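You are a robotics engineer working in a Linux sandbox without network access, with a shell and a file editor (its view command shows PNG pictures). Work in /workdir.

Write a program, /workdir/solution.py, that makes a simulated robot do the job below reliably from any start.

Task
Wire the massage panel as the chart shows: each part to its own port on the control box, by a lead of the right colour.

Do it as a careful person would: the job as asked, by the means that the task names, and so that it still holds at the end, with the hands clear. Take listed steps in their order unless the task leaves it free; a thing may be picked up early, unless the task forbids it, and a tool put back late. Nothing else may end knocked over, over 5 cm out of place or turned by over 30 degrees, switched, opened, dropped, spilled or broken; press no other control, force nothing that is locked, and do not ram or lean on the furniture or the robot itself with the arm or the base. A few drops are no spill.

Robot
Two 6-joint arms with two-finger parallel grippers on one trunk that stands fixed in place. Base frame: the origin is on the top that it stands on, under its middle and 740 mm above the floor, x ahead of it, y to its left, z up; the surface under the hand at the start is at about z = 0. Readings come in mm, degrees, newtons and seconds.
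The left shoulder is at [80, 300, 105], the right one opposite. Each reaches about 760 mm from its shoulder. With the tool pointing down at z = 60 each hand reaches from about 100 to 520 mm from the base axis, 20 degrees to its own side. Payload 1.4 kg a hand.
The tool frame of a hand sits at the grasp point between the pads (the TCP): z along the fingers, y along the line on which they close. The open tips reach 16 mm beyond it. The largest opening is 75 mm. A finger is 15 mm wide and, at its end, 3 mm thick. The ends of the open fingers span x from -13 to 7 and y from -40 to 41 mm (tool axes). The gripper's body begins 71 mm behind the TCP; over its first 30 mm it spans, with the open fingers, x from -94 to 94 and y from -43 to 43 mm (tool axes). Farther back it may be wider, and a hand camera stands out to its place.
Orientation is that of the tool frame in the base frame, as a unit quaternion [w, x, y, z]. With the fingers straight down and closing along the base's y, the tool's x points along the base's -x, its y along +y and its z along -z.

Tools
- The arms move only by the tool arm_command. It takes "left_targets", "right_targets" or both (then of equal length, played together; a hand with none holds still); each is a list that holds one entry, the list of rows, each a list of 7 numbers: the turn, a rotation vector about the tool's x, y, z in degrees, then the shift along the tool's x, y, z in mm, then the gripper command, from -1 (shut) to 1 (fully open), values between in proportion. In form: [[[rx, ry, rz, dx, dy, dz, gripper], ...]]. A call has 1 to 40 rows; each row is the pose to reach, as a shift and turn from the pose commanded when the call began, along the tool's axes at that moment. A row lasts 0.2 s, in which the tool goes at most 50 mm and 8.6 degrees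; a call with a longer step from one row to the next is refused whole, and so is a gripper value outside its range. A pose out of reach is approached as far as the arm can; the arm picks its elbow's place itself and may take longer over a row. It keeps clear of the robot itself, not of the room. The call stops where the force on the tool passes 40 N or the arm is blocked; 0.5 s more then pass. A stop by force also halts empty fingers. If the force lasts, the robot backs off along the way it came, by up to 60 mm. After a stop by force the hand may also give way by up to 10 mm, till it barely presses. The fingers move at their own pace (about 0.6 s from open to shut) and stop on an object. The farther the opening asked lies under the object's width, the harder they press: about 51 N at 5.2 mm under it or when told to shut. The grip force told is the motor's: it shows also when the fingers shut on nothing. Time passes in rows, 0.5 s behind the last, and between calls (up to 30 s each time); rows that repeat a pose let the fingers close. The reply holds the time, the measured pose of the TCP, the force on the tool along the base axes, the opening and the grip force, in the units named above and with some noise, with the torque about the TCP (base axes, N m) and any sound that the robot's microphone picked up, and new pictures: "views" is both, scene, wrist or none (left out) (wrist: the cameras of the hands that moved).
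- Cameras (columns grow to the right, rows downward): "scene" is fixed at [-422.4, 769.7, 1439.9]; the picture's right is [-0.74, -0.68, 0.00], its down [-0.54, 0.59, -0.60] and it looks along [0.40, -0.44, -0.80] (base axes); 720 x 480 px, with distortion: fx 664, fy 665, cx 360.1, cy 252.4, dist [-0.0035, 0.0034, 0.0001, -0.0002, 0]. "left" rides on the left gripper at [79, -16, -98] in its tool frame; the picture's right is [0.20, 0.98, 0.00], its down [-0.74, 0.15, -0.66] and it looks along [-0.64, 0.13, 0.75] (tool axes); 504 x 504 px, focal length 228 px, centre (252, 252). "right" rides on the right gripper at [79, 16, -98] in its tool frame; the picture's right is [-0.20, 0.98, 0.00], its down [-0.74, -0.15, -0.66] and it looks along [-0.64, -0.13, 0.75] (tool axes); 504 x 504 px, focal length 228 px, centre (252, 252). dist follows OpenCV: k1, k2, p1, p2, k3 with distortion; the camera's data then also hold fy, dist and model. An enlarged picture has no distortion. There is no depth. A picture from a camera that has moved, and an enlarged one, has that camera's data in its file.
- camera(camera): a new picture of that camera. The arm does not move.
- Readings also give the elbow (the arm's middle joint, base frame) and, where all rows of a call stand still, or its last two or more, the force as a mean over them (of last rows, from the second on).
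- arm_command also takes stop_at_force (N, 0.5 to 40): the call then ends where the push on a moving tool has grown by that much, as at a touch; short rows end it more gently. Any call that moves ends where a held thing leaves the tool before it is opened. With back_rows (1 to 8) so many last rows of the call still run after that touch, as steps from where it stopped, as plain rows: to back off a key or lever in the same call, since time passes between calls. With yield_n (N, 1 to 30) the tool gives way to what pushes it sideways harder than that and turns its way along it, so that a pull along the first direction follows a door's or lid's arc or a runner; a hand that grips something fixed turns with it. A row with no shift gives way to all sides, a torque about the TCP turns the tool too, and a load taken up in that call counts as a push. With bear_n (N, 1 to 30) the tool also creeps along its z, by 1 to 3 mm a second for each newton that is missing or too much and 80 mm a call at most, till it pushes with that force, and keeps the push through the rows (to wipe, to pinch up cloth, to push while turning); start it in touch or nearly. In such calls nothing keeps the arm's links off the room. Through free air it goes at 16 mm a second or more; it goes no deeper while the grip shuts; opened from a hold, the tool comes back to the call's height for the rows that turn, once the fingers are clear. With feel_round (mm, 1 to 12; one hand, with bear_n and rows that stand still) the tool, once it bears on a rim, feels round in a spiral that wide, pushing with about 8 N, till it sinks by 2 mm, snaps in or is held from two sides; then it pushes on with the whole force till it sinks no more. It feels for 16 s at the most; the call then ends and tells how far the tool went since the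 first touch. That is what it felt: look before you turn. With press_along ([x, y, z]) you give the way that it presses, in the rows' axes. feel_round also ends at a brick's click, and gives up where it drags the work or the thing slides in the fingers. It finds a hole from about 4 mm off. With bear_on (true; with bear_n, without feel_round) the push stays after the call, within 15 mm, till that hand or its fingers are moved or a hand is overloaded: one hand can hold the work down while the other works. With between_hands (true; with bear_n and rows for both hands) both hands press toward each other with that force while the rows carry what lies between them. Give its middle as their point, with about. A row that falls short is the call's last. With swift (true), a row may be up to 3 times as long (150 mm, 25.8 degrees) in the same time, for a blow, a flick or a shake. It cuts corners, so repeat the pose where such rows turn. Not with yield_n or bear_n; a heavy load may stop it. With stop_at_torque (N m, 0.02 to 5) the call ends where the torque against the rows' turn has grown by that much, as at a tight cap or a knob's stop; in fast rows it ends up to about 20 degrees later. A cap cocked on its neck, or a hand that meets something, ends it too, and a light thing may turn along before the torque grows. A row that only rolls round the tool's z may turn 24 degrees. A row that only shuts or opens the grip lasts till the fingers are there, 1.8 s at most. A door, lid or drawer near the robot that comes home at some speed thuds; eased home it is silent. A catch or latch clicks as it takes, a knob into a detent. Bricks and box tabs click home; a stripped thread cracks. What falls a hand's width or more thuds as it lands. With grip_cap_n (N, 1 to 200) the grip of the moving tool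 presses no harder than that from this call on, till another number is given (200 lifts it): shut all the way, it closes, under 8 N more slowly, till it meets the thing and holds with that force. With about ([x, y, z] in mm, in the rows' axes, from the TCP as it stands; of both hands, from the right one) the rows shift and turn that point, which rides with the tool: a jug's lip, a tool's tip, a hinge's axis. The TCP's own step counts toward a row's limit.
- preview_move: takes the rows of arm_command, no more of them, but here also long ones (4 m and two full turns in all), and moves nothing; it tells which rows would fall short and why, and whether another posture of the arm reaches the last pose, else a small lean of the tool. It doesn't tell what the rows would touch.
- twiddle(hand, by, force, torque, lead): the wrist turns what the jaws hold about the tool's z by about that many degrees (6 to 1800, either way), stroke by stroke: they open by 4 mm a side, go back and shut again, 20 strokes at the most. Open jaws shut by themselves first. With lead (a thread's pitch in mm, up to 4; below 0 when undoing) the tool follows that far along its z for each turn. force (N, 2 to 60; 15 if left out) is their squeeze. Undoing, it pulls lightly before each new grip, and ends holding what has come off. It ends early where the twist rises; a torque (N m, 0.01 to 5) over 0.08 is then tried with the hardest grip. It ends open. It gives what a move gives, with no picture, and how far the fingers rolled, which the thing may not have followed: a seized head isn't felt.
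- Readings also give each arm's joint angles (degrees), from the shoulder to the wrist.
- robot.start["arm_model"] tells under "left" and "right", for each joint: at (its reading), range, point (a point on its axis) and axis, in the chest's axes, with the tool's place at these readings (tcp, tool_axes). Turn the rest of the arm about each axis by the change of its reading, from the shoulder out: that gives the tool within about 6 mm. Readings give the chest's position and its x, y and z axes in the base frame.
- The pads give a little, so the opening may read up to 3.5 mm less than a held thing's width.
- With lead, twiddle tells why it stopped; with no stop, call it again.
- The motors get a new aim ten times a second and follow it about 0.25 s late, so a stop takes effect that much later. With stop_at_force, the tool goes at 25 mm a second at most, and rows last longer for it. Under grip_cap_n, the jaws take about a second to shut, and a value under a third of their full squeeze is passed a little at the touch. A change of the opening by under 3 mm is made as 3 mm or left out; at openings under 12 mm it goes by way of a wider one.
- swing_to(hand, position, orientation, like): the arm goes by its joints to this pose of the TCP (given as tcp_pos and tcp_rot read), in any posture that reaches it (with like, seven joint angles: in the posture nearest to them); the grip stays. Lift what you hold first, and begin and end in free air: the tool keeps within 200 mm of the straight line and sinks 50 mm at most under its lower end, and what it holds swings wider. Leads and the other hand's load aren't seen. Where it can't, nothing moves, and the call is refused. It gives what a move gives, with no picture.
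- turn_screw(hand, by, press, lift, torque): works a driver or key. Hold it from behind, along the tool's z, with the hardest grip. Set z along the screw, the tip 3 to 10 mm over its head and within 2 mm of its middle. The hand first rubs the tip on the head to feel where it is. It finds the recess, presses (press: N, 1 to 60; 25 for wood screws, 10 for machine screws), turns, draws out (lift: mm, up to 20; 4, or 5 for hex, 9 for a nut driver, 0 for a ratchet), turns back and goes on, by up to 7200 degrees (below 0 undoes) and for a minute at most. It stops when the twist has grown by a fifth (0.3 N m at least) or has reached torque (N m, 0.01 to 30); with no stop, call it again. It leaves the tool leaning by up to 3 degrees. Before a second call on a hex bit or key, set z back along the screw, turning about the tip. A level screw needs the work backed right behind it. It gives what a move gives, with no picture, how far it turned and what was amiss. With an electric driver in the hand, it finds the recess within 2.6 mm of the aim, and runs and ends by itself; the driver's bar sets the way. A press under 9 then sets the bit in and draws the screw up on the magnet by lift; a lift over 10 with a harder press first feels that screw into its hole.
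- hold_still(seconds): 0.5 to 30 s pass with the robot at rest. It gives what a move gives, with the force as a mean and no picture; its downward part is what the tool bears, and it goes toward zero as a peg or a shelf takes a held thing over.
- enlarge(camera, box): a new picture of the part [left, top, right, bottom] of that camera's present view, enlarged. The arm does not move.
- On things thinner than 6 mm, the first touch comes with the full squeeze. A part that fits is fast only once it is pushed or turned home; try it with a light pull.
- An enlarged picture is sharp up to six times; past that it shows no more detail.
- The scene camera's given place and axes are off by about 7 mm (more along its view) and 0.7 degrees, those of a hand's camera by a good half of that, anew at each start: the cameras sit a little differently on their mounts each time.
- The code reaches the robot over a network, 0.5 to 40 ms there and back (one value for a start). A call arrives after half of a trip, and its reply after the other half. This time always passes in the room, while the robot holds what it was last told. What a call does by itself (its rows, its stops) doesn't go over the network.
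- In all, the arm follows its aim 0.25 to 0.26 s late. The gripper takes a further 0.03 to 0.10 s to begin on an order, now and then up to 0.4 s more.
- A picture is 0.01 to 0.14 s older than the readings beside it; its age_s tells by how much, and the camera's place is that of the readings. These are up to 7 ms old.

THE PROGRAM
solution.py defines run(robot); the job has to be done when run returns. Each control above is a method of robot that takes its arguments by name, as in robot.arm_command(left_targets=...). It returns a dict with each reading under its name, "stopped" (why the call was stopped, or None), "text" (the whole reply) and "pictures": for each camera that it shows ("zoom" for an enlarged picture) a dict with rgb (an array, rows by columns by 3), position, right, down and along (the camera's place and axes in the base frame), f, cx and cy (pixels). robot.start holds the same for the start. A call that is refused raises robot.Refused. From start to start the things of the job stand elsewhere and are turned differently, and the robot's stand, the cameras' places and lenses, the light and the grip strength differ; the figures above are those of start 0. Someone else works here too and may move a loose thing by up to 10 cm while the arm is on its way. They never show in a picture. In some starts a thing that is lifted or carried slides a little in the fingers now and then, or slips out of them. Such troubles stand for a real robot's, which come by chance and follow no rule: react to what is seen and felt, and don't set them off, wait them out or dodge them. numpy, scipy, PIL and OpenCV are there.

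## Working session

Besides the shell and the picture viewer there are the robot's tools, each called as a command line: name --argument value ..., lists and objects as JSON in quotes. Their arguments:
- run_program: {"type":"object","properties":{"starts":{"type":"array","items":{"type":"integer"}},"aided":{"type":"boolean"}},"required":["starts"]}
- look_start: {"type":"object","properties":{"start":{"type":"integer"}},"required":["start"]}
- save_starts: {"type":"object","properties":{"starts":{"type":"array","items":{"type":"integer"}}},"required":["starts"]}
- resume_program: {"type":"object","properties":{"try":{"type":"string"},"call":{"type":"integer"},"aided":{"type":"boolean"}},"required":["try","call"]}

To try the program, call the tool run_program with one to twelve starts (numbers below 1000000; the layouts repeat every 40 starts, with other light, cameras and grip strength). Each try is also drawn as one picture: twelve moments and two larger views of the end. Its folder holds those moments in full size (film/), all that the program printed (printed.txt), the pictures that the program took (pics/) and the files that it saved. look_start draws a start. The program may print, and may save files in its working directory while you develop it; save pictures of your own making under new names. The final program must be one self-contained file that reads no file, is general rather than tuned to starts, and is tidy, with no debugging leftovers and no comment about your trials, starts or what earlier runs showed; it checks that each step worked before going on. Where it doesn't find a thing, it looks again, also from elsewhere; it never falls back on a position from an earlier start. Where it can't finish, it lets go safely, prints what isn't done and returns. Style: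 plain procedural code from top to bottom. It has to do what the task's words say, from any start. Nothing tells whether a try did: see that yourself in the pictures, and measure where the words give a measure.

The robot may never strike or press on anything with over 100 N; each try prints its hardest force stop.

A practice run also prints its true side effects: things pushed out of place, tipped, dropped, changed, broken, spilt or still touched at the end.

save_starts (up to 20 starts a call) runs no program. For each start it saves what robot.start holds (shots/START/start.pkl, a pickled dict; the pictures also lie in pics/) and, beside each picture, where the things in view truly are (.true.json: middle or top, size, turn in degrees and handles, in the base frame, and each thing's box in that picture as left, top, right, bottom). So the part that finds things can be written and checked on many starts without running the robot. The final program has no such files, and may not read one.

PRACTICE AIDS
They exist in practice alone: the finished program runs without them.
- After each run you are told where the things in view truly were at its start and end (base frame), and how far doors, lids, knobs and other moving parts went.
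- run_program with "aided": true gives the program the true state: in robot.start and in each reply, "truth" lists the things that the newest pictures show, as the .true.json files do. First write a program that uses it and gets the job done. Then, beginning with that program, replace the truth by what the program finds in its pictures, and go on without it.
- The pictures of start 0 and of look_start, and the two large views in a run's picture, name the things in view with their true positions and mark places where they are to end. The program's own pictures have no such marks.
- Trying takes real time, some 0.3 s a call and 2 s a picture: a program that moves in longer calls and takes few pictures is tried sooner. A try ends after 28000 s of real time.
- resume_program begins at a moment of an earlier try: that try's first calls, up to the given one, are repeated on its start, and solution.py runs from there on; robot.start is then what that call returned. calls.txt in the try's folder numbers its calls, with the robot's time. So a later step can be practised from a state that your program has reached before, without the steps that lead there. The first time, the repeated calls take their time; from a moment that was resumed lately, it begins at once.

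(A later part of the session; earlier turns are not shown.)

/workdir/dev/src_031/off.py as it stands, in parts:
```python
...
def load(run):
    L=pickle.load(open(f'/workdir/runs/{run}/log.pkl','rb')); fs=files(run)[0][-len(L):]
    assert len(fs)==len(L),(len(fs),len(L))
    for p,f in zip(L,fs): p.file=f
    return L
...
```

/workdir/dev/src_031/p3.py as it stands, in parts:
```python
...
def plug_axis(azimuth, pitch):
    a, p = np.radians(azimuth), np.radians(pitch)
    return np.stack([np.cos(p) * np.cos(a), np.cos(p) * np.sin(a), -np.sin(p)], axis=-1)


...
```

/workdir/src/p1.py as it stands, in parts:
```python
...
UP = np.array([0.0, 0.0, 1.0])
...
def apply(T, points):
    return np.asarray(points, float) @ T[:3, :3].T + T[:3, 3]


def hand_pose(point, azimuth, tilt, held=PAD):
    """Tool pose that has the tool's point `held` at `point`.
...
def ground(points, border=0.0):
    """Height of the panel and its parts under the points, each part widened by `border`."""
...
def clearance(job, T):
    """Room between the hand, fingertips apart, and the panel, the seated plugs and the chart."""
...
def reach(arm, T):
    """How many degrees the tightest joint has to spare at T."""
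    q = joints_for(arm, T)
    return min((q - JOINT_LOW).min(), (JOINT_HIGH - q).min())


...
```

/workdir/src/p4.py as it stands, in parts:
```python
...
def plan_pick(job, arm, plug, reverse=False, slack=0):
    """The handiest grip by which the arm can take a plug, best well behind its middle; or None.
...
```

```bash
cd /workdir/src; cat pl.py n.sh mk; cat w.py; ls /workdir; ls /workdir/tries 2>/dev/null | tail -15
```

```text
exec(open('/workdir/src/off.py').read())
for run in sys.argv[1:]:
    f=sorted(glob.glob(f'/workdir/runs/{run}/job*.pkl'),key=lambda f:int(f.split('job')[-1][:-4]))[0]
    job=pickle.load(open(f,'rb')); print(run,[base_of(a).round() for a in job.arms])
    for lead in job.leads:
        ps=[p for p in (plan_first_end(job,a,lead) for a in job.arms) if p]
        print('  ',lead.name,[(p.arm.name,int(p.azimuth),p.tilt,int(p.cost),p.spot[:2].round().tolist()) for p in ps])
        job.seated[lead.port]=job.seated[lead.socket]=1
#!/bin/bash
# n.sh RUN [from to]: short notes
awk -v a=${2:-0} -v b=${3:-99999} '$1>=a && $1<=b' /workdir/runs/$1/notes.txt | grep -v ' ring \| push \| plans \| probe \| fitting \|held {' | sed 's/centre=//g; s/azimuth/az/g; s/the \(left\|right\) tool//; s/stopped in row//' | cut -c1-200
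#!/bin/bash
# mk [peek 0/1] [run call]
cd /workdir/src; cat p1.py p2.py p3.py p4.py dbg.py > ../solution.py
echo "PEEKING=${1:-0}" >> ../solution.py
if [ -n "$2" ]; then echo "RESUME=('$2',$3)"; else echo "RESUME=None"; fi >> ../solution.py
echo "LIMIT=${LIMIT:-4}" >> ../solution.py
python3 -m py_compile ../solution.py
echo "UNPLUG='${UNPLUG:-}'.split()" >> ../solution.py
echo "UPTO='${UPTO:-}'" >> ../solution.py
exec(open('/workdir/src/off.py').read())
# w.py cols size RUN:call,call ...
cols,size=map(int,sys.argv[1:3]); ims=[]
def circ(im,p,c,r):
    P=np.array([c+r*heading(a) for a in range(0,360,10)])
    if apply(invert(p.camera),P)[:,2].min()>20: cv2.polylines(im,[(project(p,P)*16).clip(-1e5,1e5).astype('i4')],True,(255,0,255),1,cv2.LINE_AA,4)
for spec in sys.argv[3:]:
    run,calls=spec.split(':'); run=glob.glob(f'/workdir/runs/{run}')[0].split('/')[-1]
    calls=[c for x in calls.split(',') for c in (range(int(x.split('-')[0]),int(x.split('-')[-1])+1))]
    for p in load(run):
        if p.call not in calls: continue
        im=bgr(p)
        if hasattr(p,'held'): draw(im,p,p.held[0],apply(p.tool,p.held[2]),p.tool[:3,:3]@held_axis(p.held[3]))
        if hasattr(p,'found'):
            for q in p.found[4]: draw(im,p,p.found[0],q.centre,plug_axis(q.azimuth,q.pitch))
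        for m in MOTORS: circ(im,p,m,MOTOR_RADIUS)
        for s in SOCKETS: circ(im,p,s,7.7)
        im=cv2.resize(im,(size,size),interpolation=cv2.INTER_AREA); cv2.putText(im,f'{run[9:]} {p.call} {p.by[:8]}',(4,16),0,.5,(0,255,255),1); ims.append(im)
while len(ims)%cols: ims.append(0*ims[0])
cv2.imwrite('/workdir/pics/m.png',np.vstack([np.hstack(ims[i:i+cols]) for i in range(0,len(ims),cols)]))
__pycache__
dev
pics
runs
shots
solution.py
src
start0
```

```bash
cd /workdir/runs; ls | tail -14; R=$(ls | grep '^036' | grep '15$'); echo $R; cut -c1-230 $R/notes.txt | head -50; cat ../src/off.py ../src/dbg.py
```

```text
035_start8
035_start9
036_start1
036_start103
036_start13
036_start14
036_start15
036_start16
036_start17
036_start18
036_start2
036_start40
036_start44
036_start99
036_start15
47 panel (-0.0 -0.0) -0.00 0.70
47 ===== BATT 0 t 73.8
47 plans [[left {azimuth=90 tilt=17 cost=75.2 spot=(-10.0 -179.0 15.0)}] [right {azimuth=190 tilt=29 cost=214.2 spot=(-10.0 -179.0 15.0)}]]
49  look left (-170.0 145.0 6.0) [{centre=(-147.1 129.2 6.0) azimuth=89.8 pitch=0.54 roll=0 fit=0.96}]
51 pick {centre=(-145.7 128.0 5.1) azimuth=91.7 pitch=-3.2 roll=0 fit=1.03} None
51 TROUBLE the plug can't be taken where it was seen
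57 panel (-0.0 -0.4) -0.04 0.69
57 ===== BATT 0 t 93.7
57 plans [[left {azimuth=90 tilt=17 cost=75.2 spot=(-10.0 -179.0 15.0)}] [right {azimuth=190 tilt=29 cost=214.2 spot=(-10.0 -179.0 15.0)}]]
59  look left (-170.0 145.0 6.0) [{centre=(-146.4 129.2 5.7) azimuth=90.3 pitch=-0.04 roll=0 fit=0.98}]
61 pick {centre=(-145.6 128.1 4.9) azimuth=91.3 pitch=-3.1 roll=0 fit=1.04} None
61 TROUBLE the plug can't be taken where it was seen
67 panel (-0.0 -0.5) -0.11 0.68
67 ===== BATT 0 t 113.9
67 plans [[left {azimuth=90 tilt=17 cost=75.2 spot=(-10.0 -179.0 15.0)}] [right {azimuth=190 tilt=29 cost=214.2 spot=(-10.0 -179.0 15.0)}]]
69  look left (-170.0 145.0 6.0) [{centre=(-146.3 129.9 6.2) azimuth=90.2 pitch=-0.35 roll=0 fit=0.96}]
71 pick {centre=(-146.0 128.3 5.5) azimuth=91.2 pitch=-2.9 roll=0 fit=1.04} None
71 TROUBLE the plug can't be taken where it was seen
77 panel (0.5 0.5) 0.15 0.69
77 ===== BATT 0 t 133.4
77 plans [[left {azimuth=90 tilt=17 cost=75.2 spot=(-10.0 -179.0 15.0)}] [right {azimuth=190 tilt=29 cost=214.2 spot=(-10.0 -179.0 15.0)}]]
79  look left (-170.0 145.0 6.0) [{centre=(-146.2 129.9 6.1) azimuth=89.7 pitch=0.07 roll=0 fit=0.98}]
83  look right (-170.0 -145.0 6.0) [{centre=(-140.9 -155.3 6.1) azimuth=272.3 pitch=0.83 roll=0 fit=0.99}]
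86  look left (-170.0 290.0 6.0) [{centre=(-148.8 131.1 5.7) azimuth=248.5 pitch=-1.12 roll=0 fit=0.79}]
89  look right (-170.0 -290.0 6.0) [{centre=(-146.7 -157.5 6.3) azimuth=269.5 pitch=-4.7 roll=0 fit=1.03}]
92 pick {centre=(-141.1 -154.1 5.2) azimuth=271.3 pitch=-1.6 roll=0 fit=0.98} None
92 TROUBLE the plug can't be taken where it was seen
99 panel (0.8 0.8) 0.19 0.69
99 ===== BATT 0 t 179.7
99 plans [[left {azimuth=90 tilt=17 cost=75.2 spot=(-10.0 -179.0 15.0)}] [right {azimuth=190 tilt=29 cost=214.2 spot=(-10.0 -179.0 15.0)}]]
101  look left (-170.0 145.0 6.0) [{centre=(-146.5 129.1 5.8) azimuth=90.2 pitch=0.13 roll=0 fit=0.99}]
105  look right (-170.0 -145.0 6.0) [{centre=(-139.9 -155.4 5.9) azimuth=271.7 pitch=0.32 roll=0 fit=1.00}]
108  look left (-170.0 290.0 6.0) [{centre=(-150.2 127.7 8.5) azimuth=256.5 pitch=15.4 roll=0 fit=0.65}]
111  look right (-170.0 -290.0 6.0) [{centre=(-146.4 -157.0 5.9) azimuth=269.7 pitch=-3.0 roll=0 fit=1.01}]
113 pick {centre=(-141.1 -154.5 5.1) azimuth=271.3 pitch=-0.83 roll=0 fit=0.98} None
113 TROUBLE the plug can't be taken where it was seen
120 panel (0.1 -0.0) 0.02 0.69
120 ===== BATT 0 t 225.5
120 plans [[left {azimuth=90 tilt=17 cost=75.2 spot=(-10.0 -179.0 15.0)}] [right {azimuth=190 tilt=29 cost=214.2 spot=(-10.0 -179.0 15.0)}]]
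122  look left (-170.0 145.0 6.0) [{centre=(-146.4 129.1 5.7) azimuth=89.3 pitch=-0.48 roll=0 fit=0.99}]
126  look right (-170.0 -145.0 6.0) [{centre=(-140.4 -155.8 6.1) azimuth=271.5 pitch=0.55 roll=0 fit=1.01}]
129  look left (-170.0 290.0 6.0) [{centre=(-149.4 131.3 5.4) azimuth=250.4 pitch=-1.46 roll=0 fit=0.75}]
132  look right (-170.0 -290.0 6.0) [{centre=(-146.7 -157.7 6.0) azimuth=270.0 pitch=-3.7 roll=0 fit=1.01}]
134 pick {centre=(-141.5 -154.0 5.2) azimuth=271.9 pitch=-1.13 roll=0 fit=0.98} None
134 TROUBLE the plug can't be taken where it was seen
141 panel (0.9 0.8) 0.15 0.70
141 ===== BATT 0 t 271.0
141 plans [[left {azimuth=90 tilt=17 cost=75.2 spot=(-10.0 -179.0 15.0)}] [right {azimuth=190 tilt=29 cost=214.2 spot=(-10.0 -179.0 15.0)}]]
143  look left (-170.0 145.0 6.0) [{centre=(-146.8 128.6 5.8) azimuth=89.2 pitch=0.44 roll=0 fit=0.97}]
147  look right (-170.0 -145.0 6.0) [{centre=(-140.8 -155.4 5.9) azimuth=271.6 pitch=0.19 roll=0 fit=1.00}]
import sys,glob,pickle,os
sys.path.insert(0,'/workdir/dev')
from mont import mont
for _f in ('p1','p2','p3','p4'):
    if os.path.exists(f'/workdir/src/{_f}.py'): exec(compile(open(f'/workdir/src/{_f}.py').read(),_f,'exec'))
def note(*a): pass
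np.set_printoptions(precision=2, suppress=True, linewidth=170)
def files(run):
    import json
    fs=sorted((f for f in glob.glob(f'/workdir/runs/{run}/pics/*.png') if '/000_' not in f),key=lambda f:int(f.split('/')[-1].split('_')[0]))
    scene=[f for f in fs if 'scene' in f or cv2.imread(f).shape[:2]!=(504,504)]
    return [f for f in fs if f not in scene],[f for f in scene if 'zoom' in f]
def load(run):
    L=pickle.load(open(f'/workdir/runs/{run}/log.pkl','rb')); fs=files(run)[0][-len(L):]
    assert len(fs)==len(L),(len(fs),len(L))
    for p,f in zip(L,fs): p.file=f
    return L
def px(p):
    p.rgb=cv2.imread(p.file)[...,::-1].astype('f4'); return p
def bgr(p): return np.ascontiguousarray((255*(px(p).rgb[...,::-1]/255)**.8).astype('u1'))
def fake(p): return SimpleNamespace(name=p.arm,reply={p.arm+'_finger_gap':p.gap},table=getattr(p,'table',None),mount=p.mount,error=p.error)
def draw(im,p,colour,c,axis,col=(0,255,0)):
    n=unit(np.cross(axis,c-p.camera[:3,3])); r=PINS[colour][1]; t=nose(colour)
    h=[(t,r*.6),(t-2,r),(12,r),(12,6),(-12,6),(-12,3.6),(-20,2.5)]
    P=[c+s*axis+u*n for s,u in h]+[c+s*axis-u*n for s,u in h[::-1]]
    cv2.polylines(im,[(project(p,np.array(P))*16).astype('i4')],True,col,1,cv2.LINE_AA,4)


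# ---- development only
import pickle, sys, copy
np.set_printoptions(precision=1, suppress=True, linewidth=170, legacy='1.25')
LOG=[]; TRUTH=[None]; CALLS=[0]; ROBOT=[None]
class Spy:
    def __init__(s,r): s.r=r; s.start=r.start; s.Refused=r.Refused; ROBOT[0]=s
    def __getattr__(s,n):
        f=getattr(s.r,n)
        def g(**k):
            o=f(**k); CALLS[0]+=1
            if o.get('pictures'): TRUTH[0]=o.get('truth')
            if o.get('stopped'): note('STOP',o['stopped'])
            if 'out of reach' in o['text']: note('  short',[l[55:] for l in o['text'].split('\n') if 'out of reach' in l],sys._getframe(4).f_code.co_name)
            if 'heard' in o['text'] and 'feel_round' not in k: note([l for l in o['text'].split('\n') if 'heard' in l])
            return o
        return g
NOTES=open('notes.txt','w')
def fmt(a):
    if isinstance(a,SimpleNamespace): return '{'+' '.join(f'{k}={fmt(v)}' for k,v in vars(a).items() if k not in('picture','arm','colour','tip','eye'))+'}'
    if isinstance(a,(list,tuple)): return '['+' '.join(fmt(v) for v in a)+']'
    if isinstance(a,np.ndarray): return '('+' '.join('%.1f'%v for v in a.ravel())+')'
    if isinstance(a,(float,np.floating)): return '%.2f'%a if abs(a)<1.5 else '%.1f'%a
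    return str(a)
TROUBLES=[0]
class Enough(Exception): pass
def note(*a):
    print(CALLS[0],*map(fmt,a),file=NOTES,flush=True); TROUBLES[0]+=a[0]=='TROUBLE' if isinstance(a[0],str) else 0
_tp=take_picture
def take_picture(arm,*a,**k):
    p=_tp(arm,*a,**k); q=SimpleNamespace(**{x:y for x,y in vars(p).items() if x!='rgb'})
    q.truth=[t for t in TRUTH[0] or [] if 'plug' in t['name']]; q.error=arm.error.copy(); q.arm=arm.name; q.mount=arm.mount; q.table=arm.table; q.call=CALLS[0]; q.gap=reading(arm,'finger_gap')
    q.tag=sys._getframe(1).f_code.co_name; q.by=sys._getframe(2).f_code.co_name; LOG.append(q); pickle.dump(LOG,open('log.pkl','wb'))
    return p
_sh=fit_held_plug
def fit_held_plug(arm,picture,colour,angle,*a):
    h=_sh(arm,picture,colour,angle,*a); c=h.tip-nose(colour)*held_axis(h.angle); LOG[-1].held=(colour,angle,c,h.angle); LOG[-1].args=a; LOG[-1].by=sys._getframe(2).f_code.co_name; pickle.dump(LOG,open('log.pkl','wb'))
    C=np.mean([a.error[6:9] for a in JOB[0].arms],0)*[1,1,0]; P=apply(picture.tool,c)
    t=[t for t in LOG[-1].truth if np.linalg.norm(t['centre']+C-P)<25]
    note('  held',h,'tilt %.1f'%np.degrees(np.arccos(-(picture.tool[:3,:3]@held_axis(h.angle))[2])),[x.get('tilt') for x in t]); return h
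_fp=find_plugs
def find_plugs(job,arm,picture,colour,middle,radius,pitch):
    o=_fp(job,arm,picture,colour,middle,radius,pitch); LOG[-1].found=(colour,middle,radius,pitch,o); pickle.dump(LOG,open('log.pkl','wb')); note(' look',arm.name,middle,o); return o
_fa=find_again
def find_again(arm,picture,earlier):
    o=_fa(arm,picture,earlier); LOG[-1].found=(earlier.colour,earlier,0,0,[o]); pickle.dump(LOG,open('log.pkl','wb')); return o
JOB=[None]; PEEK=[]
def peek(arm,P):
    if not PEEKING: return
    if not PEEK: PEEK.append(ROBOT[0].camera(camera='scene')['pictures']['scene'])
    s=PEEK[0]; d=np.array([0,P[1]*.6,110])-arm.error[6:9]-s['position']; z=d@s['along']; u=s['cx']+s['f']*(d@s['right'])/z; v=s['cy']+s['f']*(d@s['down'])/z; h=260*s['f']/z
    ROBOT[0].enlarge(camera='scene',box=[int(max(0,u-h*1.3)),int(max(0,v-h)),int(min(720,u+h*1.3)),int(min(480,v+h))]); SCENES.append(CALLS[0]); pickle.dump(SCENES,open('scenes.pkl','wb'))
SCENES=[]
FORCED=[]
def FORCE(lead):
    if lead.name in UNPLUG and lead.name not in FORCED: FORCED.append(lead.name); note('FORCED UNPLUG'); return True
def checkpoint(job,*name):
    JOB[0]=job; note('=====',*name,'t',job.busy.reply['t'])
    every=list({id(a):a for a in job.arms+[job.busy]}.values())
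    for a in every: a.robot=None; a.reply={k:v for k,v in a.reply.items() if k not in('pictures','truth')}; a.lens=dict(a.lens)
    pickle.dump(job,open(f'job{CALLS[0]}.pkl','wb'))
    for a in every: a.robot=ROBOT[0]
    if TROUBLES[0]>=LIMIT or name[0]==UPTO: raise Enough
_run=run
def run(robot):
    try: run2(robot)
    except Enough: print('enough')
def run2(robot):
    robot=Spy(robot)
    if not RESUME: return _run(robot)
    job=pickle.load(open(f'/workdir/runs/{RESUME[0]}/job{RESUME[1]}.pkl','rb')); CALLS[0]=RESUME[1]
    for a in job.arms+[job.busy]: a.robot=robot
    wire(job); print([l.name for l in unwired(job)])
```

```bash
cd /workdir/src; cat p3.py
```

```text
# ---------------------------------------------------------------- seeing plugs

# A plug's place is the middle of its body (24 mm long, 12 mm square); its axis points to the pin.
BODY_HALF, RELIEF_END = 12.0, -20.0
PINS = {"grey": (10, 2.75), "red": (10, 2.75), "yellow": (10, 2.75), "blue": (14, 1.75)}
# Body colours against the table's, as log ratios: red to blue, green to the other two.
TINTS = {"grey": (-.1, -.02), "red": (1.05, -.48), "yellow": (1.3, .48), "blue": (-1, -.08)}
GOOD_FIT = .55


def nose(colour):
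    """From the middle of a plug's body to the end of its pin."""
    return BODY_HALF + PINS[colour][0]


def plug_axis(azimuth, pitch):
    a, p = np.radians(azimuth), np.radians(pitch)
    return np.stack([np.cos(p) * np.cos(a), np.cos(p) * np.sin(a), -np.sin(p)], axis=-1)


def plug_outline(colour):
    """Points on a plug's outline. Each row: along the axis, across it, in depth, outward along
    the picture of the axis, whether it is on the body's side, the outward normal, and a weight,
    which is below zero where there must be no edge."""
    tip, pin = nose(colour), PINS[colour][1]
    rows = [(tip, u * pin, .6 * pin, 0, 0, 0, 1, 1.5) for u in (-.3, 0, .3)]
    rows += [(-10, u, -4, -2, 0, 0, -1, 1) for u in (-4, -2, 0, 2, 4)]
    rows += [(RELIEF_END, u, -2.3, 0, 0, 0, -1, 1) for u in (-1, 0, 1)]
    for side in (-1, 1):
        rows += [(s, 0, 0, 0, side, side, 0, 1) for s in np.linspace(-9, 9, 7)]
        rows += [(s, side * pin, 0, 0, 0, side, 0, 1) for s in np.linspace(15.5, tip - 2.5, 4)]
        rows += [(s, side * (5.25 + s / 7.3), 0, 0, 0, side, 0, .7) for s in (-15.5, -17, -18.5)]
        rows += [(s, side * 1.75, 0, 0, 0, side, 0, .5) for s in (-22, -25)]
        rows += [(10, side * u, 4, 2, 0, 0, 1, 1.5) for u in (3.6, 4.3)]
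        rows += [(10, 0, 4, k, side, side, 0, -1.5) for k in (4, 6)]
    return np.array(rows, float).T


def plug_scores(picture, image, colour, centres, axes, slack, rolls=0):
    """How well each guess at a plug fits the picture: edges along its outline, and its colours."""
    def normed(v):
        return v / (np.linalg.norm(v, axis=-1, keepdims=True) + 1e-9)

    def dot(a, b):
        return (a * b).sum(axis=-1, keepdims=True)

    def look(points):
        return sample(picture, image, points)

    def place(*terms):
        return sum(np.atleast_2d(amount)[..., None] * way[:, None] for amount, way in terms)

    sight = normed(centres - picture.camera[:3, 3])
    across = normed(np.cross(axes, sight))
    along = np.cross(sight, across)
    deep = np.cross(across, axes)
    deep *= np.where(dot(deep, along) < 0, -1, 1)
    skew = np.arccos(abs(dot(normed(np.cross(UP, axes)), across)).clip(0, 1)) + np.radians(rolls)
    half_width = 2 + 4 * (abs(np.cos(skew)) + abs(np.sin(skew)))
    s, u, t, k, on_side, out_u, out_k, weight = plug_outline(colour)
    from_behind = (dot(sight, axes) > 0) & (out_k < 0) & (abs(u) < 3)
    t = np.where(from_behind, np.where(s == RELIEF_END, 1.75, 3.4), t)
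    edge = centres[:, None] + place((s, axes), (u + on_side * half_width, across), (t, deep), (k, along))

    def contrast(step):
        return np.linalg.norm((look(edge + step) - look(edge - step)) * [1, 2.5, 2.5], axis=-1)

    sharp = (contrast(slack * place((out_u, across), (out_k, along)))
             - .6 * contrast(slack * place((out_k, across), (out_u, along)))).clip(0)
    sharp /= sharp + .2
    groups = (on_side < 0, on_side > 0, s >= 10, (s < 0) & (on_side == 0))
    weakest = np.min([sharp[:, group & (weight > 0)].mean(axis=1) for group in groups], axis=0)

    body = look(centres[:, None] + place((np.repeat([-8, -4, 0, 4, 8], 2), axes), ([-2.5, 2.5] * 5, across)))
    relief = look(centres[:, None] + place(([-16.5, -18], axes), ([-1, -1], deep)))
    tint = np.array(TINTS[colour])
    off_colour = np.linalg.norm(body[..., 1:] - tint, axis=-1) / (.07 + .45 * np.linalg.norm(tint))
    pin = look(centres[:, None] + place(([16, 17.5, 19], axes)))
    over_relief = [np.clip(part[..., 0].mean(axis=1) - relief[..., 0].mean(axis=1), -.6, .7)
                   for part in (body, pin)]
    return (.7 * sharp @ weight / weight.sum() + .4 * weakest + .15 * sum(over_relief)
            - .3 * (np.linalg.norm(pin[:, 1:, 1:], axis=-1) - .15).clip(0, .6).mean(axis=1)
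            - .25 * np.minimum(off_colour ** 2, 2).mean(axis=1) - .4 * body[..., 0].std(axis=1))


def resting_height(centres, azimuth, pitch, roll):
    """Height of the body's middle when a plug rests there with its pin pitched down."""
    p, r = np.radians(pitch), np.radians(roll)
    tips = centres + 20 * plug_axis(azimuth, pitch)
    return np.maximum(ground(centres) + 6 * (abs(np.cos(r)) + abs(np.sin(r))) * np.cos(p) + 9 * abs(np.sin(p)),
                      ground(tips) + 21 * np.sin(p) + 2.5 * np.cos(p))


def discord(earlier, centres, axes):
    """How badly guesses at a plug agree with an earlier sight of it, which tells little of depth."""
    ray, axis = unit(earlier.centre - earlier.eye), plug_axis(earlier.azimuth, earlier.pitch)
    off = centres - earlier.centre
    return (3 * np.log1p((np.cross(off, ray) ** 2).sum(axis=1) / 3.5 ** 2) + (off @ ray / 12) ** 2
            + (axes @ unit(np.cross(ray, axis)) / .06) ** 2 + ((axes - axis) ** 2).sum(axis=1) / .4 ** 2)


def fit_lying_plug(picture, image, colour, centre, azimuth, pitch, roll=0, earlier=None):
    """Refine a guess. A plug most likely rests on something, lies flat and isn't seen end on."""
    eye = picture.camera[:3, 3]
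    sight = (centre - eye) / (eye - centre)[2]

    def placed(x):
        return centre + x[:, :3] * [1, 1, 0] - x[:, 2:3] * sight, plug_axis(x[:, 3], x[:, 4])

    def score(x):
        centres, axes = placed(x)
        afloat = centres[:, 2] - resting_height(centres, x[:, 3], x[:, 4], roll)
        doubt = (np.log1p((afloat / 2) ** 2) + (np.minimum(afloat, 0) / 5) ** 2 + roll / 45
                 + 2 - 2 * np.exp(-(x[:, 4] / (8 + roll / 6)) ** 2) + 40 * (abs(axes @ unit(sight)) - .65).clip(0)
                 + (discord(earlier, centres, axes) if earlier else ((x[:, 4] - pitch) / 15) ** 2))
        return plug_scores(picture, image, colour, centres, axes, .9, roll) - .015 * doubt

    x, fit = climb(score, [0, 0, 0, azimuth, pitch], [1.2, 1.2, 5 if earlier else 2.4, 5, 6])
    return SimpleNamespace(colour=colour, centre=placed(x[None])[0][0], azimuth=x[3] % 360,
                           pitch=x[4], roll=roll, fit=fit, eye=eye)


def blurred_views(arm, picture, place):
    """The picture's features against the table's, for a coarse and for a fine fit at that place."""
    per_mm = picture.f / np.linalg.norm(picture.camera[:3, 3] - place)
    return [features(picture, max(mm * per_mm, .5)) - arm.table for mm in (1.2, .6)]


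def find_again(arm, picture, earlier):
    """The best fit of a plug close to where an earlier picture showed it, on a face or on an edge."""
    coarse, fine = blurred_views(arm, picture, earlier.centre)
    shifts = np.arange(-15, 16, 1.5)
    centres = earlier.centre + np.array([(x, y, 0) for x in shifts for y in shifts])
    plugs = []
    for pitch in (0, 12, 25, 40, 55):
        guesses = []
        for azimuth in earlier.azimuth + np.arange(-32, 33, 8):
            axes = np.tile(plug_axis(azimuth, pitch), (len(centres), 1))
            doubt = discord(earlier, earlier.centre[None], axes[:1])[0]
            scores = plug_scores(picture, coarse, earlier.colour, centres, axes, 1.6) - .005 * doubt
            guesses.append((scores.max(), centres[scores.argmax()], azimuth))
        _, centre, azimuth = max(guesses, key=lambda guess: guess[0])
        for roll in (0, 45):
            height = resting_height(centre[None], azimuth, pitch, roll)[0]
            guess = on_level(picture, project(picture, centre), height)
            plugs.append(fit_lying_plug(picture, fine, earlier.colour, guess, azimuth, pitch, roll, earlier))
    return max(plugs, key=lambda plug: plug.fit)


def behind_hand(arm, picture, points):
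    """Which of the points are hidden by the fingers or lie outside the picture."""
    hidden = np.zeros(picture.rgb.shape[:2], np.uint8)
    half = reading(arm, "finger_gap") / 2
    for side in (-1, 1):
        finger = [(x, side * (half + y), z) for x, y, z in (
            (7, 0, 16), (7, 3, 16), (-8, 0, 16), (-8, 3, 16), (7, 30, -45), (7, 0, -70),
            (7, 30, -70), (-97, 0, -48), (-97, 30, -48))]
        corners = project(picture, apply(picture.tool, finger)).astype(np.int32)
        cv2.fillConvexPoly(hidden, cv2.convexHull(corners), 1)
    pixels = project(picture, points).astype(np.float32).clip(-9, 9999).reshape(-1, 1, 2)
    return cv2.remap(hidden, pixels, None, cv2.INTER_NEAREST, borderValue=1).ravel() > 0


def find_plugs(job, arm, picture, colour, middle, radius, pitches):
    """The plugs of a colour that lie around `middle`, found from their black strain reliefs."""
    corner = at_height(np.asarray(middle[:2]) - radius, 15.0)
    view = np.log(top_view(picture, corner, (2 * radius, 2 * radius), 1).max(axis=2).clip(0) + 8)
    disc = cv2.getStructuringElement(cv2.MORPH_ELLIPSE, (13, 13))
    view = cv2.GaussianBlur(view, (0, 0), 1.3)
    spots = cv2.morphologyEx(view, cv2.MORPH_CLOSE, disc) - view
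    peaks = np.argwhere((spots == cv2.dilate(spots, np.ones((7, 7)))) & (spots > .2))
    places = corner + np.pad(peaks[np.argsort(-spots[tuple(peaks.T)])], ((0, 0), (0, 1)))
    places = places[to_chart(job, places) > 2]
    if not len(places):
        return []
    places = places[~behind_hand(arm, picture, places)][:80]

    coarse, fine = blurred_views(arm, picture, middle)
    azimuths, pitch, length = (a.ravel() for a in np.meshgrid(np.arange(0, 360, 7.5), pitches, [15.5, 18]))
    axes, guesses = plug_axis(azimuths, pitch), []
    for place in places:
        pixel = project(picture, place)
        floor = ground(on_level(picture, pixel, ground(place) + 8))
        centres = on_level(picture, pixel, floor + 6 + .55 * pitch[:, None]) + length[:, None] * axes
        scores = plug_scores(picture, coarse, colour, centres, axes, 1.6)
        best = scores.argmax()
        guesses.append((scores[best], centres[best], azimuths[best], pitch[best]))
    guesses = [guess for guess in sorted(guesses, key=lambda guess: -guess[0])[:8] if guess[0] > .25]
    plugs = sorted((fit_lying_plug(picture, fine, colour, *guess[1:]) for guess in guesses),
                   key=lambda plug: -plug.fit)
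    return [plug for i, plug in enumerate(plugs)
            if plug.fit > GOOD_FIT and not behind_hand(arm, picture, plug.centre)[0]
            and all(span(plug.centre, better.centre) > 14 for better in plugs[:i])]


def held_axis(angle):
    """A held plug's axis in tool axes; `angle` runs from the fingers toward the camera."""
    a = np.radians(angle)
    return np.stack([np.sin(a), 0 * a, np.cos(a)], axis=-1)


def held_plug(colour, angle, ahead, fit=0.0):
    """A plug in the fingers whose middle is `ahead` of the pads', with its tip in tool axes."""
    tip = PAD + (ahead + nose(colour)) * held_axis(angle) - .5 * held_axis(angle + 90)
    return SimpleNamespace(colour=colour, angle=angle, ahead=ahead, fit=fit, tip=tip)


def fit_held_plug(arm, picture, colour, angle, at_wall):
    """How the plug sits in the fingers, from the edges that run across it.

    Its angle is likely to be near the given one; at a wall, which hides the pin, it has to be.
    """
    eye = true_mount(arm, arm.error)[:3, 3]
    image = features(picture, .3 * picture.f / np.linalg.norm(PAD - eye)) - arm.table
    ahead, angles = (a.ravel() for a in np.meshgrid(np.arange(-8, 18, .2), np.arange(-10., 112)))
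    axes, near = held_axis(angles), held_axis(angles + 90)
    centres = PAD + ahead[:, None] * axes - .5 * near
    away = (((centres - eye) * axes).sum(axis=1) > 0)[:, None]
    onward = np.cross([0, 1, 0], unit(PAD - eye))

    def look(along, toward_eye, across, shift=0.0):
        points = centres + along * axes + toward_eye * near + shift * onward
        return sample(picture, image, apply(picture.tool, points[:, None] + np.outer(across, [0, 1, 0])))

    def step(along, toward_eye, across, shift=0.0):
        return look(along, toward_eye, across, shift + .5) - look(along, toward_eye, across, shift - .5)

    def edge(change):
        size = np.linalg.norm(change * [1, 2.5, 2.5], axis=-1)
        return (size / (size + .25)).mean(axis=1)

    def brighter(change):
        return (change[..., 0] / (abs(change[..., 0]) + .25)).mean(axis=1)

    radius, facing = PINS[colour][1], np.where(away, 1, -1)
    body = np.concatenate([look(s, 6, [-2, 2]) for s in (-9, -5, 0, 5, 9)], axis=1)
    relief = np.concatenate([look(s, 3, [0]) for s in (-15.5, -17, -18.5)], axis=1)
    tint = np.array(TINTS[colour])
    off_colour = np.linalg.norm(body[..., 1:] - tint, axis=-1) / (.12 + .6 * np.linalg.norm(tint))
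    tip = step(nose(colour) - .3, .5 * radius * facing, np.array([-.35, 0, .35]) * radius)
    fit = (.7 * edge(tip) * (not at_wall)
           + .5 * edge(step(10, 4 * facing, [-3.7, 3.7], 2))
           + .5 * edge(np.where(away[..., None], step(10, 4, [-2, 0, 2], 2), step(12, radius, [-1, 0, 1])))
           - .5 * edge(look(10, 4, [-2, 0, 2], 1) - look(7, 4, [-2, 0, 2], 1))
           + brighter(np.where(away[..., None], step(-12, 3.6, [-1, 0, 1]), step(-10, 4, [-1, 0, 1], -2)))
           - .6 * brighter(step(RELIEF_END + .3, np.where(away, 1.75, 2.5), [-.6, 0, .6]))
           + .5 * np.clip(np.median(body[..., 0], axis=1) - relief[..., 0].max(axis=1), -1, .7)
           - .5 * np.minimum(off_colour ** 2, 2).mean(axis=1))
    surprise = (angles - angle) ** 2
    best = np.argmax(fit - (surprise / 2500 if at_wall else np.minimum(surprise / 900, .15)))
    return held_plug(colour, angles[best], ahead[best], fit[best])


def find_pin_offset(picture, held):
    """How far the held plug's pin stands to the side of the middle between the fingers."""
    image, radius = features(picture, 1), PINS[held.colour][1]
    offsets = np.arange(-1.5, 1.6, .1)
    pin = held.tip - np.outer(np.linspace(2.5, PINS[held.colour][0] - 3, 5), held_axis(held.angle))

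    def edge(across):
        inner, outer = (sample(picture, image, apply(picture.tool, pin + np.outer(offsets + y, [0, 1, 0])[:, None]))
                        for y in (across - .35, across + .35))
        size = np.linalg.norm(inner - outer, axis=-1)
        return (size / (size + .15)).mean(axis=1)

    left, right = edge(-radius), edge(radius)
    return offsets[np.argmax(left + right + np.minimum(left, right) - (offsets / 5) ** 2)]


def holding(arm):
    return 8.5 < reading(arm, "finger_gap") < 17


def see_held_plug(arm, angle, at_wall=False):
    if not holding(arm):
        raise RuntimeError("the plug is not in the fingers")
    picture = take_picture(arm, apply(tool_now(arm), PAD + 5 * held_axis(angle)), 3.6)
    held = fit_held_plug(arm, picture, arm.held.colour, angle, at_wall)
    held.tip[1] = 0 if at_wall else find_pin_offset(picture, held)
    return held


def measure_plug(arm):
    """Measure how the plug sits in the fingers, lifting the hand where something hides it.

    An earlier measurement stands unless a good view tells otherwise.
    """
    likely, arm.held.fit = arm.held.angle, min(arm.held.fit, 1.75)
    for lift in (0, 15, 15):
        if lift:
            rise(arm, lift, 10)
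        arm.held = max(arm.held, see_held_plug(arm, likely), key=lambda held: held.fit)
        if arm.held.fit > 1.85:
            break
    if arm.held.fit < 1.4:
        raise RuntimeError("the plug is not to be seen in the fingers")
    if not (-6.5 < arm.held.ahead < 14 and arm.held.angle < 109):
        raise RuntimeError("the plug sits badly in the fingers")
```

```bash
cd /workdir/src; cat > q1.py <<'E'
exec(open('/workdir/src/off.py').read())
job=pickle.load(open('/workdir/runs/036_start15/job47.pkl','rb'))
for arm,c,az,p in ((job.arms[0],(-145.7,128,5.1),91.7,-3.2),(job.arms[0],(-147.1,129.2,6),89.8,.5),(job.arms[1],(-141.1,-154.1,5.2),271.3,-1.6)):
    plug=SimpleNamespace(centre=np.array(c),azimuth=az,pitch=p)
    print(arm.name,c,plan_pick(job,arm,plug))
    for gap in (28,19,16):
      for back in (7,3):
        row=[]
        for tilt in range(-25,15,5):
            point=plug.centre-back*plug_axis(az,p)
            T=hand_pose(point,az,tilt); T2=hand_pose(point+2*UP,az,tilt)
            tips = apply(T, [(x, side * (gap / 2 + y), z) for side in (-1, 1) for x, y, z in ((-8, 3, 16), (5, 3, 16), (-14, 6, 4), (7, 6, 4))])
            row.append('%d:%5.1f r%3.0f c%3.0f'%(tilt,(tips[:, 2] - ground(tips, 1.5)).min(),reach(arm,T2),clearance(job,T2)))
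        print(gap,back,' | '.join(row))
E
python3 q1.py; python3 w.py 3 504 036_start15:49,51,92
```

```text
left (-145.7, 128, 5.1) None
28 7 -25:-12.6 r 23 c-16 | -20:-12.3 r 26 c-10 | -15:-12.0 r 29 c -6 | -10:-11.7 r 32 c -2 | -5:-11.2 r 34 c  9 | 0:-10.8 r 37 c 11 | 5:-11.4 r 39 c 13 | 10:-12.0 r 41 c 15
28 3 -25:-12.4 r 24 c-16 | -20:-12.1 r 27 c-10 | -15:-11.8 r 29 c -6 | -10:-11.4 r 32 c  7 | -5:-11.0 r 35 c  9 | 0:-10.6 r 37 c 11 | 5:-11.2 r 39 c 13 | 10:-11.8 r 41 c 15
19 7 -25:-12.6 r 23 c-16 | -20:-12.3 r 26 c-10 | -15:-12.0 r 29 c -6 | -10:-11.7 r 32 c -2 | -5:-11.2 r 34 c  9 | 0:-10.8 r 37 c 11 | 5:-11.4 r 39 c 13 | 10:-12.0 r 41 c 15
19 3 -25:-12.4 r 24 c-16 | -20:-12.1 r 27 c-10 | -15:-11.8 r 29 c -6 | -10:-11.4 r 32 c  7 | -5:-11.0 r 35 c  9 | 0:-10.6 r 37 c 11 | 5:-11.2 r 39 c 13 | 10:-11.8 r 41 c 15
16 7 -25: -4.3 r 23 c-16 | -20: -3.1 r 26 c-10 | -15: -2.0 r 29 c -6 | -10: -1.7 r 32 c -2 | -5: -1.2 r 34 c  9 | 0: -0.8 r 37 c 11 | 5: -1.4 r 39 c 13 | 10: -2.0 r 41 c 15
16 3 -25: -4.0 r 24 c-16 | -20: -2.9 r 27 c-10 | -15: -1.8 r 29 c -6 | -10: -1.4 r 32 c  7 | -5: -1.0 r 35 c  9 | 0: -0.6 r 37 c 11 | 5: -1.2 r 39 c 13 | 10: -1.8 r 41 c 15
left (-147.1, 129.2, 6) namespace(cost=28.0, point=array([-147.12,  122.2 ,    6.06]), azimuth=89.8, tilt=-5, gap=19.0, back=7)
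28 7 -25:-11.2 r 24 c-15 | -20:-11.0 r 27 c -9 | -15:-10.7 r 29 c -5 | -10:-10.3 r 32 c -0 | -5: -9.9 r 34 c 10 | 0: -9.4 r 37 c 13 | 5:-10.1 r 39 c 15 | 10:-10.7 r 40 c 16
28 3 -25:-11.3 r 24 c-15 | -20:-11.0 r 27 c -9 | -15:-10.7 r 30 c -5 | -10:-10.3 r 32 c  8 | -5: -9.9 r 34 c 10 | 0: -9.5 r 37 c 13 | 5:-10.1 r 38 c 15 | 10:-10.7 r 40 c 16
19 7 -25: -2.9 r 24 c-15 | -20: -1.8 r 27 c -9 | -15: -0.7 r 29 c -5 | -10: -0.3 r 32 c -0 | -5:  0.1 r 34 c 10 | 0:  0.6 r 37 c 13 | 5: -0.1 r 39 c 15 | 10: -0.7 r 40 c 16
19 3 -25: -2.9 r 24 c-15 | -20: -1.8 r 27 c -9 | -15: -0.7 r 30 c -5 | -10: -0.3 r 32 c  8 | -5:  0.1 r 34 c 10 | 0:  0.5 r 37 c 13 | 5: -0.1 r 38 c 15 | 10: -0.7 r 40 c 16
16 7 -25: -2.9 r 24 c-15 | -20: -1.8 r 27 c -9 | -15: -0.7 r 29 c -5 | -10: -0.3 r 32 c -0 | -5:  0.1 r 34 c 10 | 0:  0.6 r 37 c 13 | 5: -0.1 r 39 c 15 | 10: -0.7 r 40 c 16
16 3 -25: -2.9 r 24 c-15 | -20: -1.8 r 27 c -9 | -15: -0.7 r 30 c -5 | -10: -0.3 r 32 c  8 | -5:  0.1 r 34 c 10 | 0:  0.5 r 37 c 13 | 5: -0.1 r 38 c 15 | 10: -0.7 r 40 c 16
right (-141.1, -154.1, 5.2) None
28 7 -25:-12.3 r 15 c-16 | -20:-12.0 r 19 c -7 | -15:-11.7 r 24 c  0 | -10:-11.4 r 28 c  7 | -5:-11.0 r 32 c  9 | 0:-10.5 r 36 c 12 | 5:-11.1 r 40 c 13 | 10:-11.7 r 44 c 15
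28 3 -25:-12.2 r 15 c-16 | -20:-11.9 r 20 c -6 | -15:-11.6 r 24 c  0 | -10:-11.3 r 28 c  7 | -5:-10.8 r 32 c 10 | 0:-10.4 r 37 c 12 | 5:-11.0 r 41 c 14 | 10:-11.6 r 44 c 15
19 7 -25:-12.3 r 15 c-16 | -20:-12.0 r 19 c -7 | -15:-11.7 r 24 c  0 | -10:-11.4 r 28 c  7 | -5:-11.0 r 32 c  9 | 0:-10.5 r 36 c 12 | 5:-11.1 r 40 c 13 | 10:-11.7 r 44 c 15
19 3 -25:-12.2 r 15 c-16 | -20:-11.9 r 20 c -6 | -15:-11.6 r 24 c  0 | -10:-11.3 r 28 c  7 | -5:-10.8 r 32 c 10 | 0:-10.4 r 37 c 12 | 5:-11.0 r 41 c 14 | 10:-11.6 r 44 c 15
16 7 -25:-12.3 r 15 c-16 | -20:-12.0 r 19 c -7 | -15:-11.7 r 24 c  0 | -10:-11.4 r 28 c  7 | -5:-11.0 r 32 c  9 | 0:-10.5 r 36 c 12 | 5:-11.1 r 40 c 13 | 10:-11.7 r 44 c 15
16 3 -25:-12.2 r 15 c-16 | -20:-11.9 r 20 c -6 | -15:-11.6 r 24 c  0 | -10:-11.3 r 28 c  7 | -5:-10.8 r 32 c 10 | 0:-10.4 r 37 c 12 | 5:-11.0 r 41 c 14 | 10:-11.6 r 44 c 15
```

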